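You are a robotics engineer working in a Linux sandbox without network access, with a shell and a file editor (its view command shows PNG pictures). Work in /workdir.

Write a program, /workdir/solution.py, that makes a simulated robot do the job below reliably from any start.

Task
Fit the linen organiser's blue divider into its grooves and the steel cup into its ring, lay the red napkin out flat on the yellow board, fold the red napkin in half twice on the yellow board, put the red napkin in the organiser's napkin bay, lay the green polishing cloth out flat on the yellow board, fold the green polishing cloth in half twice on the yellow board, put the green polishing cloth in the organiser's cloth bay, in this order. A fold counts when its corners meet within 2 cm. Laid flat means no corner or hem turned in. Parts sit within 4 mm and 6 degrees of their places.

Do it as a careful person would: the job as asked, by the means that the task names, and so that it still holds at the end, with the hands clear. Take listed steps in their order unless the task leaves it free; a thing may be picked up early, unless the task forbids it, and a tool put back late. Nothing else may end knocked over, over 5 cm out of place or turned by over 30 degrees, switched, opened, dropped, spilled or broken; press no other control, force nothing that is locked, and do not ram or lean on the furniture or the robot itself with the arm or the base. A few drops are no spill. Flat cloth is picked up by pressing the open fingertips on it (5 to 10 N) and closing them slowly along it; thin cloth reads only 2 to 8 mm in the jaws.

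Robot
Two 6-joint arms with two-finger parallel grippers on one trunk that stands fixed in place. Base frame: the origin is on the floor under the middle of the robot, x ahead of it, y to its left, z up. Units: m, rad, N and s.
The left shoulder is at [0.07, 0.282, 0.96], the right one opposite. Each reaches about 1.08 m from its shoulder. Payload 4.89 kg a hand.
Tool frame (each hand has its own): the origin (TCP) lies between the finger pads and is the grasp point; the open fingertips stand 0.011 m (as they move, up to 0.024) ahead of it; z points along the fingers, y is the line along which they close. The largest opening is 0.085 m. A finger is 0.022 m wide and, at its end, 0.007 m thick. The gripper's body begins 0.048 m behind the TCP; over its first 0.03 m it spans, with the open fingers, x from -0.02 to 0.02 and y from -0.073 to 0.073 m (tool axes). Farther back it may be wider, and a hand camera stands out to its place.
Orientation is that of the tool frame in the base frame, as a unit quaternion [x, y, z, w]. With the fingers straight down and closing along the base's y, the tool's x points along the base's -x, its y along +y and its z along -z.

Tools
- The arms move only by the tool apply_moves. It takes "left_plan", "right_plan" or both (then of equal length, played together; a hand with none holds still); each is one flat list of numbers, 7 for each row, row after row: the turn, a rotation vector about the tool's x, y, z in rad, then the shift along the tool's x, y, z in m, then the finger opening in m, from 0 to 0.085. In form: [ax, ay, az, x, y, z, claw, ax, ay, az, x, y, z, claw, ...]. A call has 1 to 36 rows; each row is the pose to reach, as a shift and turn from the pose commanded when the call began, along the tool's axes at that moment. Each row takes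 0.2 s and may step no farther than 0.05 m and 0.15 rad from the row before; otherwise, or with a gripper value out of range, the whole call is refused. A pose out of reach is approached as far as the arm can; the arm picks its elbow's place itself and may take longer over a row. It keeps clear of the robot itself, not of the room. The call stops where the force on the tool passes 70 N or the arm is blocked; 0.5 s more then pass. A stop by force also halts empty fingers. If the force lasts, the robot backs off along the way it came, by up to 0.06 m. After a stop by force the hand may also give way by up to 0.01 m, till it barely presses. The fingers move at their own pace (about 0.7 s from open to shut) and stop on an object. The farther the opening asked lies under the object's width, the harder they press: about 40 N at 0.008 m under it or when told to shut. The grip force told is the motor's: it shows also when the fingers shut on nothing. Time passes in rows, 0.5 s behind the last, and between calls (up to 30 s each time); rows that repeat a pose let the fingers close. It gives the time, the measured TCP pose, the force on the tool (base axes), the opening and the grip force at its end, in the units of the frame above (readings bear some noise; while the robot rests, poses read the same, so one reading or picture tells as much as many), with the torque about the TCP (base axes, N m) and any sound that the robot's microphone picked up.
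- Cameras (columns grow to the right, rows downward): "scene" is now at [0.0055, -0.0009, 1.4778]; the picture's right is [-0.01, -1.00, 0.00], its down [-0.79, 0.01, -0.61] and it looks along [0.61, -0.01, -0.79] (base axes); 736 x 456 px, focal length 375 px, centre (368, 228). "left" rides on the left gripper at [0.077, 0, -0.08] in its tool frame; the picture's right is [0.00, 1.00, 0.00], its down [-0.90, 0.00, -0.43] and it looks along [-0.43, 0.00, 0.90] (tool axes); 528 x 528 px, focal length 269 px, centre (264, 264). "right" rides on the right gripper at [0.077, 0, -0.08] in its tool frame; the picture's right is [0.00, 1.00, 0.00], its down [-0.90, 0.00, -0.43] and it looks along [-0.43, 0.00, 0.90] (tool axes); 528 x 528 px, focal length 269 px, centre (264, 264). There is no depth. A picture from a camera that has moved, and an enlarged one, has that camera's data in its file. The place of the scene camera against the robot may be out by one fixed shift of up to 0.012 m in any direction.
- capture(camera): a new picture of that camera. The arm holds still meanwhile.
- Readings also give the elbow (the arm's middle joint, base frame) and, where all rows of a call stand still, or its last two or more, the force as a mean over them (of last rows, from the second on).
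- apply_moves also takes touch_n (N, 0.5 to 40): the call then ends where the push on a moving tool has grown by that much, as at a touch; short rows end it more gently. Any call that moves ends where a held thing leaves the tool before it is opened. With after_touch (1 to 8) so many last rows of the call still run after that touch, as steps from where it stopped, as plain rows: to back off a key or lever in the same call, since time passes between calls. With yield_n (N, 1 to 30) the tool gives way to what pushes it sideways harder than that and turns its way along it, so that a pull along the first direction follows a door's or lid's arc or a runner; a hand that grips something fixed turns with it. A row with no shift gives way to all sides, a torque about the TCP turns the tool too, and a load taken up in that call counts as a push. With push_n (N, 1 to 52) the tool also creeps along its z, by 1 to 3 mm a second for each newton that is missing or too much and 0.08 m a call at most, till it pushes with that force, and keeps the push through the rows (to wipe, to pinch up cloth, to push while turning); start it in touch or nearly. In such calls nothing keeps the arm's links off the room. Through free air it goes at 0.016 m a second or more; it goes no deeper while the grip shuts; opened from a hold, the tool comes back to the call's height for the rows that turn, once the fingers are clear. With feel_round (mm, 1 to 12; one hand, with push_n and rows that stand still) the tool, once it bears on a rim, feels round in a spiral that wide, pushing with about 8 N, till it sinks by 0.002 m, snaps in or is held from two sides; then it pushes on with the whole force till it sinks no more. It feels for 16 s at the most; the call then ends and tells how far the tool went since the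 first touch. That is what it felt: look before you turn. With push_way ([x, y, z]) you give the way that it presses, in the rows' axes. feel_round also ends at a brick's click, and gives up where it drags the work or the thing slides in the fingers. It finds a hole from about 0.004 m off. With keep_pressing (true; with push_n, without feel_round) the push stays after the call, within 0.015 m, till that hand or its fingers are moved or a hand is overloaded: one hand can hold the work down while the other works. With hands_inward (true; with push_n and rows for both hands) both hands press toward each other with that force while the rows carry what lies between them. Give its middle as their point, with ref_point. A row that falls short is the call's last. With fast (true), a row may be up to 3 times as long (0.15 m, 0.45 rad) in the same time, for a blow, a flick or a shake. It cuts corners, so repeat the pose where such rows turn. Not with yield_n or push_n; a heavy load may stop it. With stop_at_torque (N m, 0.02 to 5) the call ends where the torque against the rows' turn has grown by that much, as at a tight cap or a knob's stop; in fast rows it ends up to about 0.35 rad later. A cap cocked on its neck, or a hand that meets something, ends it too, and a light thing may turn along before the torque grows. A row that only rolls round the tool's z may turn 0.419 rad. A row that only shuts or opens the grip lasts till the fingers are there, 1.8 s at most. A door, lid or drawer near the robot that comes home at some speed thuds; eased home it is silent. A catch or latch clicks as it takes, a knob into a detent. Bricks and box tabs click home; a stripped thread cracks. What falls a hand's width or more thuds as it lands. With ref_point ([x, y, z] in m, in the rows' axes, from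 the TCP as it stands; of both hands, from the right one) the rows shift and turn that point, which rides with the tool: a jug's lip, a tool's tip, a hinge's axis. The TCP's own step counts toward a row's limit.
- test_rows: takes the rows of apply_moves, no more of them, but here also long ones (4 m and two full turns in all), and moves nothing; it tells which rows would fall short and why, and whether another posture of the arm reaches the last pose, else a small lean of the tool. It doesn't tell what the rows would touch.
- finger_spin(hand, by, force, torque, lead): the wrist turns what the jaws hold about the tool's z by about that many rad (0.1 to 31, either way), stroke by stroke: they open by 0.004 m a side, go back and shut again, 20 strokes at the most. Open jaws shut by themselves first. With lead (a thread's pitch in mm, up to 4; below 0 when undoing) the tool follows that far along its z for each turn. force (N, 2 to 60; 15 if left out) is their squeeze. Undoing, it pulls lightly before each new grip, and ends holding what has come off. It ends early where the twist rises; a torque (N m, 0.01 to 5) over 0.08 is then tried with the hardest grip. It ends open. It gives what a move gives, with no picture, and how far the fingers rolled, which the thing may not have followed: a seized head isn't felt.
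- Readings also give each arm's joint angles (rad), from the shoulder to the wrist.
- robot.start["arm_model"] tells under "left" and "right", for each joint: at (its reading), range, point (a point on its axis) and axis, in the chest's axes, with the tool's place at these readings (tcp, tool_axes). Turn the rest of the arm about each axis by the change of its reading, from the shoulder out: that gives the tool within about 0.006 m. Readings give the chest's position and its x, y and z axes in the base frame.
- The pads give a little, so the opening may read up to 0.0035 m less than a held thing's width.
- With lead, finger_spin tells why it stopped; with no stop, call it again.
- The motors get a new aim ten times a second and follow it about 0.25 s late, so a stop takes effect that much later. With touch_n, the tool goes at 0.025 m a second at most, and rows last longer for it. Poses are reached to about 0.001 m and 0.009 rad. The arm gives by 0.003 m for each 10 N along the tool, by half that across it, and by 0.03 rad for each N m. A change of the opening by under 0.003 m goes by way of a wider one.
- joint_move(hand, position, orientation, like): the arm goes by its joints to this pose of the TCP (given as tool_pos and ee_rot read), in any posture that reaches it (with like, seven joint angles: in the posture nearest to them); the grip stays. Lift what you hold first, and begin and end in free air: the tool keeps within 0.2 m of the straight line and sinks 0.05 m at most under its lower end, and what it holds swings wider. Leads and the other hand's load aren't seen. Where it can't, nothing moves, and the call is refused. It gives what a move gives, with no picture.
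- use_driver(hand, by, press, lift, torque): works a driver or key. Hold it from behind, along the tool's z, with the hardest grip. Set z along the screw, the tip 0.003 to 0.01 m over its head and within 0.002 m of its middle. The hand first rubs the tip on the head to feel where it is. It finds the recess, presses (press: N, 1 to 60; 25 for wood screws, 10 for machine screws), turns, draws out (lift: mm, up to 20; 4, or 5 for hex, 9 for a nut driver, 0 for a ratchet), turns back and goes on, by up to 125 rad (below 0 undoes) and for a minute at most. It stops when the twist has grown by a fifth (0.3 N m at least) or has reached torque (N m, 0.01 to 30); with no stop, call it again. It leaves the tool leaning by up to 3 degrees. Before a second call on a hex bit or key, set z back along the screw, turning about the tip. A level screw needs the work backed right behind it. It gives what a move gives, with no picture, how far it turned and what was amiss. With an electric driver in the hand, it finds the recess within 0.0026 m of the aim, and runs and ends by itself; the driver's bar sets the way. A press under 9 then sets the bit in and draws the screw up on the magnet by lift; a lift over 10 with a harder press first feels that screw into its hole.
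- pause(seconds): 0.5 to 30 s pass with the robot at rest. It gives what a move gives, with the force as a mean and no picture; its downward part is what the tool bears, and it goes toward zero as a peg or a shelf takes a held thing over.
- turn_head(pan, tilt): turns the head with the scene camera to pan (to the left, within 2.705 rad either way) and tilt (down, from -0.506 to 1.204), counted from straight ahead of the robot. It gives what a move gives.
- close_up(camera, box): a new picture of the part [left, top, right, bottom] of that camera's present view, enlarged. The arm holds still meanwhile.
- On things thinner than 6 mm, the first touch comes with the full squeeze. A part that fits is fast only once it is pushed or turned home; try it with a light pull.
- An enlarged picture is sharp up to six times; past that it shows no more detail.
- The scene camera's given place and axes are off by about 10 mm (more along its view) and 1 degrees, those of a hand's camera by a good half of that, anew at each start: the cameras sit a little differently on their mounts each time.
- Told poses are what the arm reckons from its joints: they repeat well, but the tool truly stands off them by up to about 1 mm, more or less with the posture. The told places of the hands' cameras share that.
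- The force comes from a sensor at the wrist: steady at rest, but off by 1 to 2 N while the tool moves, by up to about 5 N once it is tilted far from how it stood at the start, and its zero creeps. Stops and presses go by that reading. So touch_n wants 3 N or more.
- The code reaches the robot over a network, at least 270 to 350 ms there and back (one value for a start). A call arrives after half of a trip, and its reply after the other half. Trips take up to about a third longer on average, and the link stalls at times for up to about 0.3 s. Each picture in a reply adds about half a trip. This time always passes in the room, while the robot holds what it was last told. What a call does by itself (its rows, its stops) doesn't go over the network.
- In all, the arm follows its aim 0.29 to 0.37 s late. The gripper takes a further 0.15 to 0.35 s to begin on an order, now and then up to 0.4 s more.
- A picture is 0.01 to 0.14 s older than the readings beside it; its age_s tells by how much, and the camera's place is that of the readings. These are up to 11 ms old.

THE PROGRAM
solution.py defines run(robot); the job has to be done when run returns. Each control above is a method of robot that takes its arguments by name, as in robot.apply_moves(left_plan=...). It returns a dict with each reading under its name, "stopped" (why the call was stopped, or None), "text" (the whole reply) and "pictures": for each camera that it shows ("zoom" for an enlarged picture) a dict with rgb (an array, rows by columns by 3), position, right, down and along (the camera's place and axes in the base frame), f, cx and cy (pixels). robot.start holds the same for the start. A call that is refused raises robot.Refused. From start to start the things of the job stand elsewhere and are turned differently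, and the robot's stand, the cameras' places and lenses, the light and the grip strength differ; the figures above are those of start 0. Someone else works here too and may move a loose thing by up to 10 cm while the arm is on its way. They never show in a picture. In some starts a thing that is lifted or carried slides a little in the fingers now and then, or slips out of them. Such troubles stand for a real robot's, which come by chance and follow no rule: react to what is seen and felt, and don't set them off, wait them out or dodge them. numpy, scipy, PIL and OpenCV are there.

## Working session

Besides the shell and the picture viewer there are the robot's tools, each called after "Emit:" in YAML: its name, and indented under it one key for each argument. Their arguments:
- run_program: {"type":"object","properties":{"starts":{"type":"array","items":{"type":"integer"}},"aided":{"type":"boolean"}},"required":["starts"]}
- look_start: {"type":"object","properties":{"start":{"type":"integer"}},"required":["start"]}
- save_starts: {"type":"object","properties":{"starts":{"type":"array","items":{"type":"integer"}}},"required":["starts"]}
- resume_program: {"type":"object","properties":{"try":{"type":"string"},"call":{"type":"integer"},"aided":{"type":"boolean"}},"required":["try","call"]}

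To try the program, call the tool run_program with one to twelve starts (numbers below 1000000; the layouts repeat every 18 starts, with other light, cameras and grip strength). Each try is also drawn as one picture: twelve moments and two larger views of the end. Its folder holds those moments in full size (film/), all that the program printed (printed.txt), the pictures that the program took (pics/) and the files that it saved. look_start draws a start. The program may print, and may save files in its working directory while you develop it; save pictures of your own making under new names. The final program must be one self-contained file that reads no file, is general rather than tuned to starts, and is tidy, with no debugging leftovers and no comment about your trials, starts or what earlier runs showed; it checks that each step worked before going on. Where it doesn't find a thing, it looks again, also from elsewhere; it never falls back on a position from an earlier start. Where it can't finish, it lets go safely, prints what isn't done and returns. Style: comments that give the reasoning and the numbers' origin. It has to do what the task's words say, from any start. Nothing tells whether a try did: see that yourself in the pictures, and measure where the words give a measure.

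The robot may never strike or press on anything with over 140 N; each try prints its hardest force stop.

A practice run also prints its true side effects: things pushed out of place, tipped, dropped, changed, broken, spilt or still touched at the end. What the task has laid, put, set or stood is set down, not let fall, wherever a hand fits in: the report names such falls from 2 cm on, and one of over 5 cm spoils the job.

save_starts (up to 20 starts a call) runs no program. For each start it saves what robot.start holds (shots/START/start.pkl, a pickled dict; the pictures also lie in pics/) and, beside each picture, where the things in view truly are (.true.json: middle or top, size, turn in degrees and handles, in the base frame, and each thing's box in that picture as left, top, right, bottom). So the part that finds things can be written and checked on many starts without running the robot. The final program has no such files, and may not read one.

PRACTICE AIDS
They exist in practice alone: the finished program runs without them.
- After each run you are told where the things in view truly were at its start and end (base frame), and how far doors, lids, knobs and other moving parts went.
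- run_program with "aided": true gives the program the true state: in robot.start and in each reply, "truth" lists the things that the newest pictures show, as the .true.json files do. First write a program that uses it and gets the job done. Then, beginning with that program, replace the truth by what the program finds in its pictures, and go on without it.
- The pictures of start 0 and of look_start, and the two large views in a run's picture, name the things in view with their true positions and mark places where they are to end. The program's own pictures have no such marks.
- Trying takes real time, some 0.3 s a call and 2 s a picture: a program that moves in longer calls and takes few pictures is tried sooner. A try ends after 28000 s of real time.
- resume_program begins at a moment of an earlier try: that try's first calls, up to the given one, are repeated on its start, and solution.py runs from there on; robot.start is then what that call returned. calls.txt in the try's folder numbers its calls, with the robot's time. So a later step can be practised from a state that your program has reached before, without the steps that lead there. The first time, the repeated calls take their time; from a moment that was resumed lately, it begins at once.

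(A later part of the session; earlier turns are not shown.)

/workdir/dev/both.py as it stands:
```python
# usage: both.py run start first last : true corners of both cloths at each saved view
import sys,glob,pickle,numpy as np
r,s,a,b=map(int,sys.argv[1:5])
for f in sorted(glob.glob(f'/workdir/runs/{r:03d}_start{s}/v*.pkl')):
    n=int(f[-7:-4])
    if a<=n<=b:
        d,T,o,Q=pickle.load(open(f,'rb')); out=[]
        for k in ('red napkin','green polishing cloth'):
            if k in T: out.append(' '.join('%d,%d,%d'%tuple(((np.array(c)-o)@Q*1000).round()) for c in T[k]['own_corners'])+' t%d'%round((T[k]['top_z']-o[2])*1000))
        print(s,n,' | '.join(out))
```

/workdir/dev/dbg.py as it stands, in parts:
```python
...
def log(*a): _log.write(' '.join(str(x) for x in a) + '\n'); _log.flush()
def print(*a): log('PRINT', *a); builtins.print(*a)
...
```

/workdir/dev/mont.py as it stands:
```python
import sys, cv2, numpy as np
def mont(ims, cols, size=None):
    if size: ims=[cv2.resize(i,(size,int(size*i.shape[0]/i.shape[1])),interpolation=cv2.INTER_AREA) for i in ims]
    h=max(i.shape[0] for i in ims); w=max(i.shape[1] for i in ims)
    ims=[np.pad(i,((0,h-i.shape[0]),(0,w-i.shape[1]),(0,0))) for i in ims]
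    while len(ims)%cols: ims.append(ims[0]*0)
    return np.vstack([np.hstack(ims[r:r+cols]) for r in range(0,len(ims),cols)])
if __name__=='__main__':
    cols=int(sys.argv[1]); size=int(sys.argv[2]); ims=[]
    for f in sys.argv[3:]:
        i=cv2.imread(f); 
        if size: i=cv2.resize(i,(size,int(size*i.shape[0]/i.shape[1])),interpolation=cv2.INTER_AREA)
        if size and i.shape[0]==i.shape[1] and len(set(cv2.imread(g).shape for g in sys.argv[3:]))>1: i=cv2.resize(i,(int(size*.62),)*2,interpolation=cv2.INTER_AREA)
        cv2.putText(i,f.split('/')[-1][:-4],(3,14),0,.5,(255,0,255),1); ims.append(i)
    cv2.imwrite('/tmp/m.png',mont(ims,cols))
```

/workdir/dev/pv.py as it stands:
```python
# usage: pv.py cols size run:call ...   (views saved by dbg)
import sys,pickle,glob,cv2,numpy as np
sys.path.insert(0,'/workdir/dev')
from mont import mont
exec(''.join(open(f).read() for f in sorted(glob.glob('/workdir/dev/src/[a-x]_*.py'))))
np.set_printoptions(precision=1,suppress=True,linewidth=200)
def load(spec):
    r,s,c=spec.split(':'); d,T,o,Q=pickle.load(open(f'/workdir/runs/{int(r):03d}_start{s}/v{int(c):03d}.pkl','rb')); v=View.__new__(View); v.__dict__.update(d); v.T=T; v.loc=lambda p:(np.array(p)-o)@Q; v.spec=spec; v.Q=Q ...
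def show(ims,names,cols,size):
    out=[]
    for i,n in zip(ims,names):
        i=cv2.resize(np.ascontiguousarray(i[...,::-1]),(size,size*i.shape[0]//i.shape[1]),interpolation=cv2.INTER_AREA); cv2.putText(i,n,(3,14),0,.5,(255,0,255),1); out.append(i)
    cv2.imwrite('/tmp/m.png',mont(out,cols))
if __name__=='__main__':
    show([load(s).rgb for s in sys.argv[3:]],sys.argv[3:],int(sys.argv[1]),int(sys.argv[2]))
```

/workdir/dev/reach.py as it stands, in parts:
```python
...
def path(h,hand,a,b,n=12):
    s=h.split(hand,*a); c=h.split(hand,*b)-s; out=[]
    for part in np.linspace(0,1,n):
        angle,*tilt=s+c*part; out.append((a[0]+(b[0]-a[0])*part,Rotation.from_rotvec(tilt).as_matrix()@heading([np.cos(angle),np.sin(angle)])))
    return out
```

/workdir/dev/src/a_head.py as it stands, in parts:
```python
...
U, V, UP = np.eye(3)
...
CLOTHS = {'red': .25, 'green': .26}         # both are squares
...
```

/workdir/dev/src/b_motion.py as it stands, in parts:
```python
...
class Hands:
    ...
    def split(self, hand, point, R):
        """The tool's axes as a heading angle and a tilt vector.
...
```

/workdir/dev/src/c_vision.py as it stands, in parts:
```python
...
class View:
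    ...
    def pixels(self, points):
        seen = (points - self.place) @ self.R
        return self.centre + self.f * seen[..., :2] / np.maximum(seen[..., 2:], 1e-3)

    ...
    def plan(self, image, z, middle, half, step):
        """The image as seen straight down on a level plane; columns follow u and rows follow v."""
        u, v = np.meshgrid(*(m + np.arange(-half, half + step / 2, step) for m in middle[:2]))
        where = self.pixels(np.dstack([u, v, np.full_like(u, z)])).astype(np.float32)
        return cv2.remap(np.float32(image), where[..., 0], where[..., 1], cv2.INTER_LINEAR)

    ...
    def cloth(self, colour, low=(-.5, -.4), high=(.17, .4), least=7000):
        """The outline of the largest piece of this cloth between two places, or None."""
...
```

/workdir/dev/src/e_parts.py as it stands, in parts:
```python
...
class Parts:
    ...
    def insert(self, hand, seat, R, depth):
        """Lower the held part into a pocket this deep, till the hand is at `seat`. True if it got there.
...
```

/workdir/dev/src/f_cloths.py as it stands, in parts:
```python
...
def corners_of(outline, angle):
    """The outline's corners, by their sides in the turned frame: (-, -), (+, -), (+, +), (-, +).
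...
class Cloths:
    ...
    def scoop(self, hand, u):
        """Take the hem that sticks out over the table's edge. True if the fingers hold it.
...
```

```bash
cd /workdir; for s in 163 164 167 171 173; do echo == $s; grep -av "as much as\|seen" runs/062_start$s/log.txt | awk '/RES ... f2/{p=1} p{print} /RES ... bay/{p=0}' | cut -c1-130; done
```

```text
== 163
RES red f2 c185 14 -5,1 7,1 -4,-7 2,5 top 34
  c196 slide -31,-191,-4 -31,-180,-2 -22,-192,-3 -34,-183,-4 top 35
  c202 slide -28,-194,-5 -28,-183,-2 -18,-194,-3 -31,-186,-5 top 38
  c208 scoop -27,-198,1 -27,-188,1 -19,-196,10 -29,-191,-3 top 38 r 3.3
RES red bay c215 15 -2,-4 -3,6 7,-5 -2,3 top 34
RES gre f2 c303 12 -7,-2 3,5 3,-1 0,-2 top 23
  c314 slide -28,-196,-4 -35,-186,-1 -30,-186,1 -29,-189,-5 top 20
  c320 scoop -28,-198,6 -35,-191,4 -29,-191,8 -26,-194,-4 top 21 r 4.5
RES gre bay c327 21 2,-5 -9,6 3,5 4,-6 top 23
== 164
RES red f2 c181 9 -2,1 -2,2 -2,-4 5,1 top 26
  c192 slide -29,-190,-4 -29,-192,-3 -23,-192,-1 -27,-182,-4 top 20
  c198 scoop -29,-193,6 -28,-194,8 -23,-192,12 -25,-186,1 top 22 r 3.2
RES red bay c205 30 -4,5 -6,8 4,6 6,-19 top 20
RES gre f2 c274 23 -11,-5 11,5 2,-1 -2,1 top 35
  c285 slide -26,-195,-4 -35,-174,0 -28,-183,1 -31,-187,-4 top 33
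  c291 scoop -25,-200,6 -35,-182,2 -28,-188,7 -28,-192,-4 top 33 r 4.8
RES gre bay c298 40 4,-10 -7,18 0,12 3,-19 top 39
== 167
RES red f2 c166 9 2,0 -1,2 -5,0 4,-2 top 31
  c177 slide -27,-180,-3 -29,-184,-2 -27,-189,0 -25,-176,-3 top 29
  c183 slide -27,-185,-4 -28,-190,-3 -24,-195,-1 -25,-182,-4 top 29
  c189 scoop -27,-191,1 -28,-194,5 -25,-199,9 -24,-187,-3 top 29 r 3.5
RES red bay c196 13 -3,1 -4,-1 0,-4 6,4 top 30
RES gre f2 c294 17 -10,-3 5,5 5,0 0,-2 top 26
  c305 slide -27,-197,-5 -36,-183,-1 -30,-184,1 -29,-187,-5 top 21
  c311 scoop -28,-200,7 -36,-189,5 -30,-189,7 -27,-191,0 top 21 r 4.9
RES gre bay c318 39 -2,-6 -8,12 -1,10 10,-16 top 24
== 171
RES red f2 c193 6 -1,1 0,3 -2,0 3,-3 top 34
  c204 slide -27,-193,-5 -28,-193,-4 -25,-197,-2 -23,-189,-5 top 29
  c210 scoop -27,-196,2 -27,-196,5 -26,-198,9 -22,-192,-1 top 29 r 4.1
RES red bay c217 26 -4,3 -7,5 -2,3 13,-11 top 32
RES gre f2 c286 10 -6,1 1,3 1,-4 4,0 top 23
  c297 slide -30,-199,-7 -33,-193,-3 -25,-193,-1 -30,-189,-6 top 22
  c303 scoop -29,-203,7 -32,-198,8 -22,-196,12 -28,-194,-2 top 23 r 4.3
RES gre bay c310 15 0,-8 -6,5 3,6 3,-4 top 25
== 173
RES red f2 c179 13 -1,2 -2,1 -4,-5 6,2 top 25
  c190 slide -29,-191,-4 -29,-193,-4 -22,-195,-2 -29,-183,-4 top 20
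  c196 slide -28,-198,-7 -27,-200,-6 -20,-202,-5 -27,-190,-6 top 22
  c202 scoop -28,-198,6 -27,-201,9 -22,-202,12 -27,-192,1 top 23 r 4.1
RES red bay c209 8 -1,-3 -4,1 4,1 1,1 top 23
RES gre f2 c272 13 -8,-1 2,4 5,-2 1,-1 top 23
  c283 slide -27,-197,-5 -32,-189,-1 -27,-187,1 -26,-189,-5 top 21
  c289 scoop -27,-199,10 -32,-192,6 -26,-189,8 -25,-191,3 top 21 r 4.3
RES gre bay c296 20 1,-10 -7,8 1,9 5,-7 top 23
```

```bash
cd /workdir; cat dev/x18.py; grep -av "seen" runs/060_*/log.txt | cut -c1-130 | tail -24
```

```text
def stow(self, colour, corners, turn=1, inset=.055, back=.035, low=.022):
    hands, eyes, edge = self.hands, self.eyes, self.eyes.edge
    left, right = self.present(colour, corners, .03, np.pi / 2 * turn)[:2]
    grip = left[0] + inset
    self.scoop(RIGHT, grip)
    self.carry({RIGHT: grip}, [(edge + .007, .03, .9), (-.14, .18, .7)])
    u, v, _ = self.eyes.in_organiser(BAYS[colour]) + U * (grip - (left + right)[0] / 2)
    hang = CLOTHS[colour] / 2 - self.BITE
    self.carry({RIGHT: u}, [(v + .025, .18, .7)], hold=2); tc('hover')
    self.carry({RIGHT: u}, [(v + .025, hang, .7)], .01); tc('touch'); eyes.snap(RIGHT)
    self.carry({RIGHT: u}, [(v - .005, hang - .02, .55), (v - .028, .055, .4), (v - back, low, .3)], .01, 1); tc('down'); eyes.snap(RIGHT)
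    hands.grip(.012, RIGHT)
    self.carry({RIGHT: u}, [(v - back - .008, .055, .3), (v - back - .008, .1, .3)], .008)
    return eyes.look(RIGHT, np.array([u - .02, v - .15, .27]), V, .2).cloth(colour, (u - .1, v - .1), (u + .1, v + .1))
def run(robot):
    hands, eyes, cl = setup(robot)
    try:
        colour, *a = next_variant().split(',')
        NAME[0] = RED_ if colour == 'red' else GREEN_
        corners = stow(cl, colour, corners_of(cl.find(colour), 0), *map(float, a)); result('bay')
    except Exception: log(traceback.format_exc()[-400:])
VARIANT green,1
  c7 slide -29,-193,-4 -30,-192,-3 -25,-195,-2 -30,-183,-4 top 23
  c13 slide -36,-195,-6 -37,-195,-4 -31,-199,-3 -37,-186,-5 top 23
 723 c15 present green [-122.0,-68.0,0.0,13.0,-57.0,0.0,-1.0,79.0,0.0,-118.0,61.0,0.0] 0.03 1.571 -> [-41.0,-207.4,0.0,102.0,-194.
  c19 scoop -37,-199,7 -36,-198,9 -31,-199,15 -36,-190,-1 top 23 r 5.2
  c21 hover 193,131,192 194,132,193 199,134,200 195,133,180 top 204 r 4.0
  c22 touch 193,131,123 193,133,124 198,135,132 195,133,111 top 135 r 4.0
  c24 down 192,78,38 192,81,38 199,94,48 198,68,25 top 48 r 4.0
RES gre bay c29 12 -1,-6 -4,5 3,1 1,0 top 22
```

```bash
cd /workdir; python3 dev/both.py 62 164 205 205; python3 dev/both.py 62 164 298 298; python3 dev/both.py 62 167 318 318; python3 dev/both.py 62 171 217 217;python3 dev/both.py 62 173 296 296; python3 dev/both.py 62 163 327 327; cat > /tmp/a.py <<'E'
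import sys; sys.path.insert(0,'/workdir/dev')
from pv import *
S='62:164:298 62:167:318 62:171:310 62:173:296 62:163:327'.split()
ims=[np.uint8(load(s).plan(load(s).rgb,.005,(.26,.037),.19,.0006))[::-1] for s in S]
show([i[:,140:500] for i in ims],S,5,360)
E
python3 /tmp/a.py
```

```text
164 205 196,-100,2 194,-97,4 204,-99,7 206,-124,2 t20 | -407,23,-54 -191,-25,-3 -137,229,-3 -393,278,-12 t1
164 298 196,-100,2 194,-97,4 204,-99,7 206,-124,2 t20 | 203,50,8 192,78,20 200,72,28 203,40,10 t39
167 318 196,-105,19 196,-107,21 199,-110,26 206,-103,18 t30 | 200,52,3 194,69,22 201,68,24 212,41,2 t24
171 217 198,-115,2 195,-113,2 200,-115,5 215,-129,2 t32 | -405,35,-4 -146,3,3 -104,251,-3 -361,293,-4 t3
173 296 200,-119,3 197,-115,4 205,-115,5 201,-115,2 t23 | 197,47,4 190,65,6 197,66,8 201,50,2 t23
163 327 194,-115,2 193,-105,4 203,-116,4 195,-107,2 t34 | 207,42,22 196,52,7 208,52,10 209,41,11 t23
```

View /tmp/m.png

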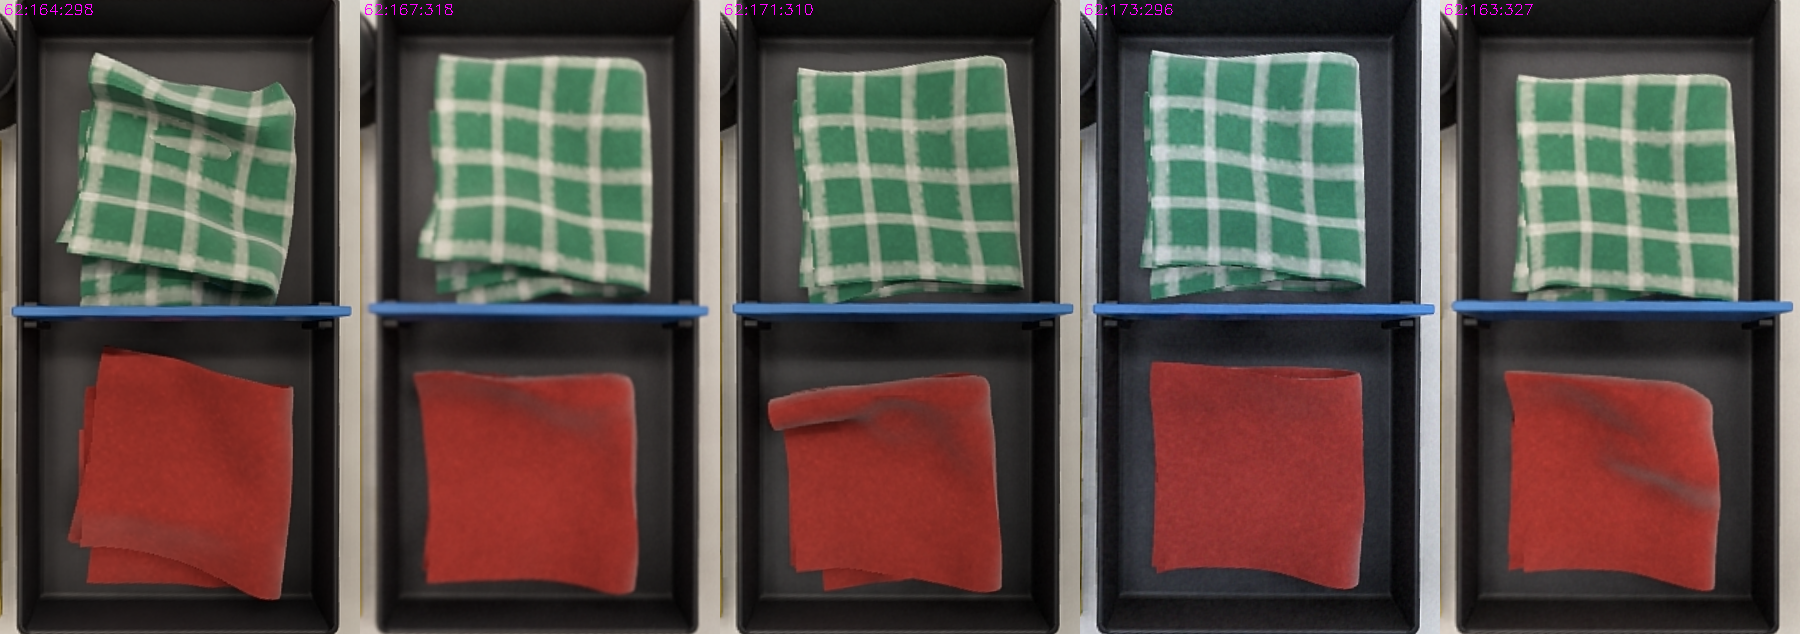

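```bash
cd /workdir; for k in "red f1" "gre f1" "red f2" "gre f2"; do grep -a "RES $k" runs/062_*/log.txt | sed 's/runs.062_start//; s/.log.txt:RES//'; done; for s in 170 179; do echo == $s; grep -av "as much as" runs/062_start$s/log.txt | awk '/RES red f2/{p=1} p{print}' | cut -c1-130; done
```

```text
163 red f1 c166 9 7 5,-8 2,6 top 16
164 red f1 c162 7 2 1,-7 1,-1 top 16
167 red f1 c147 2 2 -1,-2 -1,1 top 15
169 red f1 c201 13 4 4,-13 1,-4 top 16
170 red f1 c184 4 4 -3,-3 -4,0 top 15
171 red f1 c174 4 3 -3,-3 -3,0 top 15
173 red f1 c160 7 2 2,-6 1,1 top 15
177 red f1 c176 2 5 1,-2 -1,4 top 15
179 red f1 c154 6 5 0,-6 -1,4 top 16
163 gre f1 c284 8 2 3,-7 -1,1 top 15
164 gre f1 c255 11 8 6,-9 5,6 top 18
167 gre f1 c275 12 2 4,-11 1,1 top 18
171 gre f1 c267 12 3 4,-11 3,0 top 19
173 gre f1 c253 10 3 1,-10 0,-3 top 17
163 red f2 c185 14 -5,1 7,1 -4,-7 2,5 top 34
164 red f2 c181 9 -2,1 -2,2 -2,-4 5,1 top 26
167 red f2 c166 9 2,0 -1,2 -5,0 4,-2 top 31
169 red f2 c220 14 -3,0 -4,2 -2,-2 10,1 top 25
170 red f2 c203 10 -2,-1 1,3 -1,3 2,-6 top 36
171 red f2 c193 6 -1,1 0,3 -2,0 3,-3 top 34
173 red f2 c179 13 -1,2 -2,1 -4,-5 6,2 top 25
177 red f2 c195 10 -1,2 3,0 -5,-4 2,2 top 34
179 red f2 c173 11 -1,1 0,1 -4,0 5,-2 top 31
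163 gre f2 c303 12 -7,-2 3,5 3,-1 0,-2 top 23
164 gre f2 c274 23 -11,-5 11,5 2,-1 -2,1 top 35
167 gre f2 c294 17 -10,-3 5,5 5,0 0,-2 top 26
171 gre f2 c286 10 -6,1 1,3 1,-4 4,0 top 23
173 gre f2 c272 13 -8,-1 2,4 5,-2 1,-1 top 23
== 170
RES red f2 c203 10 -2,-1 1,3 -1,3 2,-6 top 36
  c214 slide -27,-186,-3 -30,-184,-3 -31,-189,-1 -21,-183,-4 top 33
     seen -32,-189 93,-209 101,-76 -7,-61
  c220 slide -21,-203,-17 -26,-203,-15 -23,-210,-17 -16,-199,-15 top 33
     seen -23,-206 102,-202 82,-75 -49,-94
  c226 slide -27,-195,-7 -31,-193,-6 -30,-200,-6 -20,-192,-7 top 32
     seen -29,-200 97,-203 91,-74 -43,-80
  c232 slide -27,-195,-7 -30,-194,-6 -30,-200,-7 -20,-192,-7 top 32
     seen -29,-200 97,-203 90,-75 -43,-79
RES red bay c234 13 0,1 -4,1 -3,-5 7,3 top 32
PRINT Stopped: the red cloth's hem would not come to the table's edge. Not done: put away the red cloth, lay out the green cloth, 
== 179
RES red f2 c173 11 -1,1 0,1 -4,0 5,-2 top 31
  c184 slide -27,-184,-3 -27,-183,-2 -25,-190,-1 -24,-177,-3 top 28
     seen -29,-190 94,-204 101,-71 -27,-65
  c190 slide -26,-194,-5 -26,-194,-4 -22,-200,-4 -24,-187,-5 top 29
     seen -23,-201 98,-200 93,-72 -40,-82
  c196 slide -29,-188,-4 -28,-187,-3 -25,-194,-1 -25,-182,-4 top 29
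     seen -27,-196 95,-198 94,-70 -38,-74
  c202 slide -29,-188,-4 -29,-188,-3 -25,-194,-1 -26,-182,-4 top 29
     seen -27,-196 95,-198 94,-71 -38,-74
RES red bay c204 12 -2,0 -2,0 2,-6 1,6 top 29
PRINT Stopped: the red cloth's hem would not come to the table's edge. Not done: put away the red cloth, lay out the green cloth, 
```

```bash
cd /workdir; cat > dev/f1.py <<'E'
import sys,glob,re,numpy as np
np.set_printoptions(linewidth=200,precision=0,suppress=True)
P=lambda l:np.array([[int(x) for x in t.split(',')] for t in l.split() if re.fullmatch(r'-?\d+(,-?\d+)+',t)],float)
for f in sorted(glob.glob(f'/workdir/runs/{int(sys.argv[1]):03d}_*/log.txt')):
    L=[l for l in open(f,errors='ignore') if 'TEXT' not in l]
    for i,l in enumerate(L):
        if ' f1 ' in l and l.startswith('RES') and 'draw_out' in L[i-2]:
            fin=P(L[i-2]); sr=P(L[i-3]); sl=P(L[i-4]); scoop=P(L[i-5]); seen=P(L[i-7]); pres=P(L[i-8])
            j=max(k for k in range(i) if ' flat ' in L[k]); s0=P(L[j-1]); ln=np.linalg.norm(s0[[3,2]]-s0[:2],axis=1)
            est=seen[[3,2],1]-ln
            print(f[-11:-8],l[4:7],'true pres',pres[:2,1],pres[:2,2],'est',est,'scooped',scoop[1,1],'| free seen-true',sl[0]-fin[3,:2],sr[1]-fin[2,:2],'| held moved-cmd',fin[:2,1]-est-(np.array([sl[0,1],sr[1,1]])-est),'u seen-true',seen[:2,0]-pres[:2,0], 'du',fin[:2,0]-pres[:2,0]-np.mean([sl[0,0]-seen[0,0],sr[1,0]-seen[1,0]]))
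E
python3 dev/f1.py 62
```

```text
163 red true pres [-191. -194.] [-6. -7.] est [-189. -198.] scooped -195.0 | free seen-true [ 1. -4.] [2. 0.] | held moved-cmd [-4.  6.] u seen-true [ 0. -2.] du [2. 0.]
163 gre true pres [-201. -190.] [-17.  -7.] est [-204. -192.] scooped -196.0 | free seen-true [ 0. -4.] [1. 5.] | held moved-cmd [-3. -4.] u seen-true [-4. -2.] du [-1. -5.]
164 red true pres [-198. -192.] [-10.  -8.] est [-197. -191.] scooped -196.0 | free seen-true [ 0. -3.] [2. 4.] | held moved-cmd [-4. -5.] u seen-true [ 0. -5.] du [-1. -2.]
164 gre true pres [-197. -194.] [-10. -11.] est [-195. -197.] scooped -196.0 | free seen-true [-3. -5.] [-2.  8.] | held moved-cmd [-4. -1.] u seen-true [-9. -5.] du [0. 1.]
167 red true pres [-196. -194.] [-7. -7.] est [-198. -195.] scooped -196.0 | free seen-true [-2. -5.] [0. 4.] | held moved-cmd [ 3. -3.] u seen-true [ 0. -3.] du [-2. -2.]
167 gre true pres [-200. -194.] [-16. -12.] est [-202. -190.] scooped -198.0 | free seen-true [-1. -5.] [0. 9.] | held moved-cmd [-6. -8.] u seen-true [-5. -5.] du [ 0. -4.]
169 red true pres [-199. -195.] [-16. -14.] est [-191. -202.] scooped -200.0 | free seen-true [-1. -3.] [ 1. -1.] | held moved-cmd [-9. -2.] u seen-true [ 3. -6.] du [0. 2.]
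170 red true pres [-198. -192.] [-18. -11.] est [-204. -194.] scooped -196.0 | free seen-true [ 0. -3.] [1. 3.] | held moved-cmd [ 0. -3.] u seen-true [ 6. -3.] du [-2. -4.]
171 red true pres [-198. -193.] [-12.  -8.] est [-202. -191.] scooped -196.0 | free seen-true [-1. -3.] [1. 5.] | held moved-cmd [ 1. -5.] u seen-true [ 3. -2.] du [-2. -3.]
171 gre true pres [-200. -193.] [-13. -11.] est [-198. -195.] scooped -198.0 | free seen-true [-1. -3.] [-1.  4.] | held moved-cmd [-8. -4.] u seen-true [-7. -5.] du [-1. -3.]
173 red true pres [-199. -196.] [ -8. -10.] est [-199. -198.] scooped -199.0 | free seen-true [-1. -2.] [0. 3.] | held moved-cmd [-4. -2.] u seen-true [ 1. -5.] du [0. 0.]
173 gre true pres [-200. -194.] [-15. -12.] est [-200. -196.] scooped -202.0 | free seen-true [ 0. -1.] [1. 3.] | held moved-cmd [-8. -6.] u seen-true [-6.  5.] du [ 1. -2.]
177 red true pres [-197. -193.] [-10.  -6.] est [-200. -194.] scooped -194.0 | free seen-true [-2. -2.] [0. 4.] | held moved-cmd [0. 1.] u seen-true [ 0. -3.] du [-1.  0.]
179 red true pres [-195. -192.] [-8. -8.] est [-198. -194.] scooped -193.0 | free seen-true [-3. -5.] [0. 2.] | held moved-cmd [-1.  2.] u seen-true [ 0. -3.] du [-1.  0.]
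```

```bash
cd /workdir; cat > /tmp/a.py <<'E'
import sys,re; sys.path.insert(0,'/workdir/dev')
from pv import *
ims=[];N=[]
for f in sorted(glob.glob('/workdir/runs/062_*/log.txt')):
    s=f[-11:-8]
    for l in open(f,errors='ignore'):
        m=re.match(r'RES (...) f1 c(\d+)',l)
        if not m: continue
        col='red' if m[1]=='red' else 'green'; n=int(m[2]); vs=sorted(int(x[-7:-4]) for x in glob.glob(f[:-7]+'v*.pkl') if int(x[-7:-4])<n)[-2:]
        out=[]
        for k,idx in zip(vs,(0,1)):
            v=load(f'62:{s}:{k}'); c=v.loc(v.T['red napkin' if col=='red' else 'green polishing cloth']['own_corners'])[3-idx]
            hem=-CLOTHS[col]/4; u=c[0]
            o=v.cloth(col,(u-.15,hem-.05),(u+.15,hem+.08),2000); cc=corners_of(o,0)[idx]
            d=np.abs(o[:,0]-cc[0]); near=o[(d>.012)&(d<.03)&(o[:,1]<cc[1]+.02)]
            out+=[(cc-c)[:2]*1000,(np.median(near[:,1])-c[1])*1000]
            if s in('164','167'):
                im=v.rgb.copy()
                for p in v.pixels(o+UP*.002)[::3]: cv2.circle(im,tuple(int(x) for x in p),0,(255,0,255),1)
                cv2.circle(im,tuple(int(x) for x in v.pixels(c)),2,(0,255,255),1); ims.append(im);N.append(v.spec)
        print(s,col,*[np.round(x,1) for x in out])
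show(ims,N,4,450)
E
python3 /tmp/a.py
```

```text
163 red [ 0.9 -3.6] -1.6 [3.4 0.4] 1.4
163 green [ 1.1 -1.9] -1.9 [ 1.6 -0.3] 1.7
164 red [ 0.6 -2.2] -0.2 [1.7 0.8] 0.8
164 green [ 0.8 -1.4] 0.6 [1.3 0.6] 1.6
167 red [ 0.4 -3.2] -1.2 [ 2.5 -0.7] 0.3
167 green [ 0.3 -2.5] -1.5 [0.8 1.1] 3.1
169 red [-1.1 -3.4] -2.4 [ 0.8 -1.3] 0.7
170 red [ 1.  -2.1] -1.1 [ 1.8 -0.4] 1.6
171 red [ 0.8 -2.1] -0.1 [3.  0.1] 2.1
171 green [ 1.  -1.4] -0.4 [1.5 0.4] 2.4
173 red [ 0.8 -0.7] 1.3 [ 1.6 -0.3] 1.7
173 green [ 1.1 -0.7] 0.3 [1.6 2.1] 4.1
177 red [-0.7 -0.5] 0.5 [2.1 0. ] 2.0
179 red [-0.8 -4.3] -2.3 [ 2.  -1.2] 0.8
```

View /tmp/m.png

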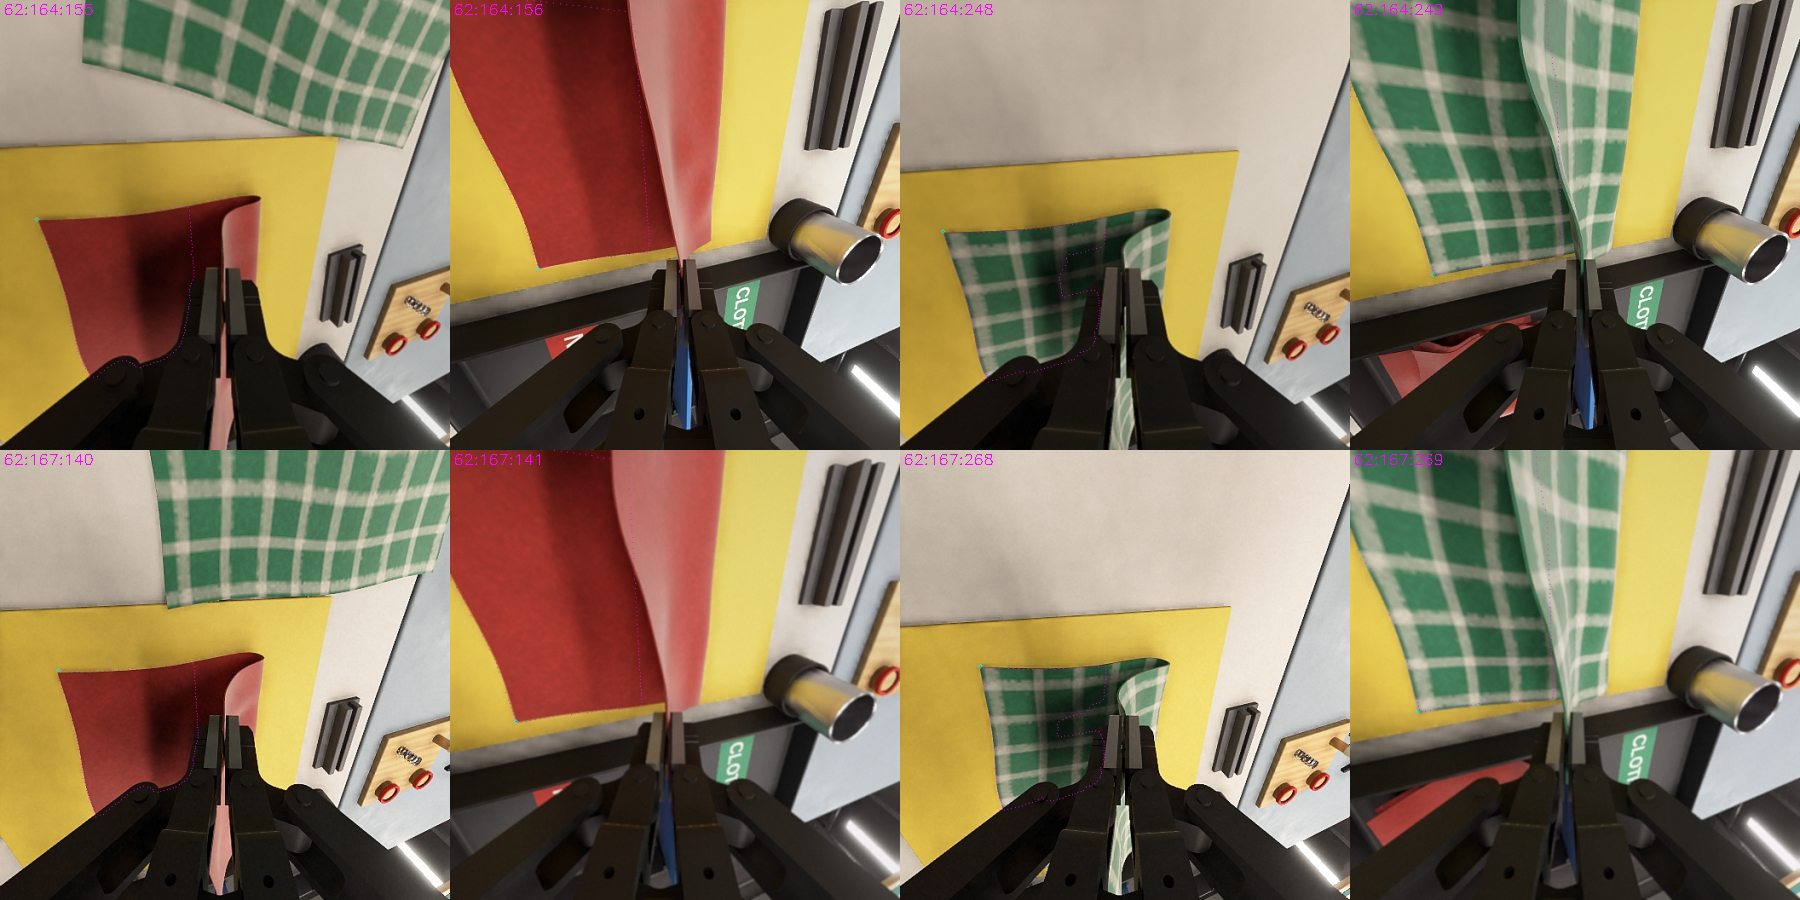

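```bash
cd /workdir; grep -av "as much as\|seen" runs/062_start169/log.txt | awk '/RES red bay/{p=1} p{print}' | cut -c1-200 | head -30; grep -a TEXT runs/062_*/log.txt | grep -av "start169" | cut -c15-150 | awk '{k=$1 $4 $5 $6 $7; if(k!=p) print; p=k}' | head -30
```

```text
RES red bay c250 9 -1,-3 -4,0 4,0 1,4 top 21
  c258 slide -416,41,-27 -168,5,-3 -120,253,-3 -376,297,-13 top 5
 656 c258 arch [-152.0,147.0,0.0] -0.1341 -> None
  c266 slide -323,-100,-3 -90,-146,1 -23,102,1 -275,158,-3 top 13
 689 c266 zip_over [-276.8,137.5,0.0] -0.144 -> None
  c272 slide -119,-135,1 134,-123,1 129,135,1 -128,127,1 top 11
     c273 TEXT left hand out of reach, approached as far as the arm can: row 2 (row 2: joint 3 at its end (1 is at the shoulder); short by 0.011 m and 0.0 rad)
     c274 TEXT right hand out of reach, approached as far as the arm can: row 7 (row 7: the arm would meet the other arm; short by 0.025 m and 0.0 rad)
RES gre flat c275 253 362 top 11
PRINT Stopped: the green cloth would not lie flat on the board. Not done: lay out the green cloth, fold the green cloth, fold again the green cloth, put away the green cloth.
167/log.txt:     c39 TEXT left hand out of reach, approached as far as the arm can: row 12 (row 12: joint 3 at its end (1 is at the shou
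167/log.txt:     c226 TEXT right hand out of reach, approached as far as the arm can: row 7 (row 7: the arm would meet the other arm; sh
167/log.txt:     c228 TEXT left hand out of reach, approached as far as the arm can: row 1 (row 1: the arm would meet the other arm; sho
167/log.txt:     c229 TEXT right hand out of reach, approached as far as the arm can: row 2 (row 2: the arm would meet the other arm; sh
167/log.txt:     c233 TEXT left hand out of reach, approached as far as the arm can: row 2 (row 2: joint 3 at its end (1 is at the shoul
167/log.txt:     c234 TEXT right hand out of reach, approached as far as the arm can: row 2 (row 2: the arm would meet the other arm; sh
167/log.txt:     c236 TEXT left hand out of reach, approached as far as the arm can: row 1 (row 1: the arm would meet the other arm; sho
167/log.txt:     c237 TEXT right hand out of reach, approached as far as the arm can: row 2 (row 2: the arm would meet the other arm; sh
168/log.txt:     c78 TEXT stopped in row 15 (left hand): the held thing left the tool; the commanded pose is now the measured one
168/log.txt:     c80 TEXT stopped in row 1 (left hand): the held thing left the tool; the commanded pose is now the measured one
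168/log.txt:     c94 TEXT right hand out of reach, approached as far as the arm can: row 3 (row 3: joint 3 at its end (1 is at the shoul
173/log.txt:     c174 TEXT the left forearm leant on something, up to 4 N
```

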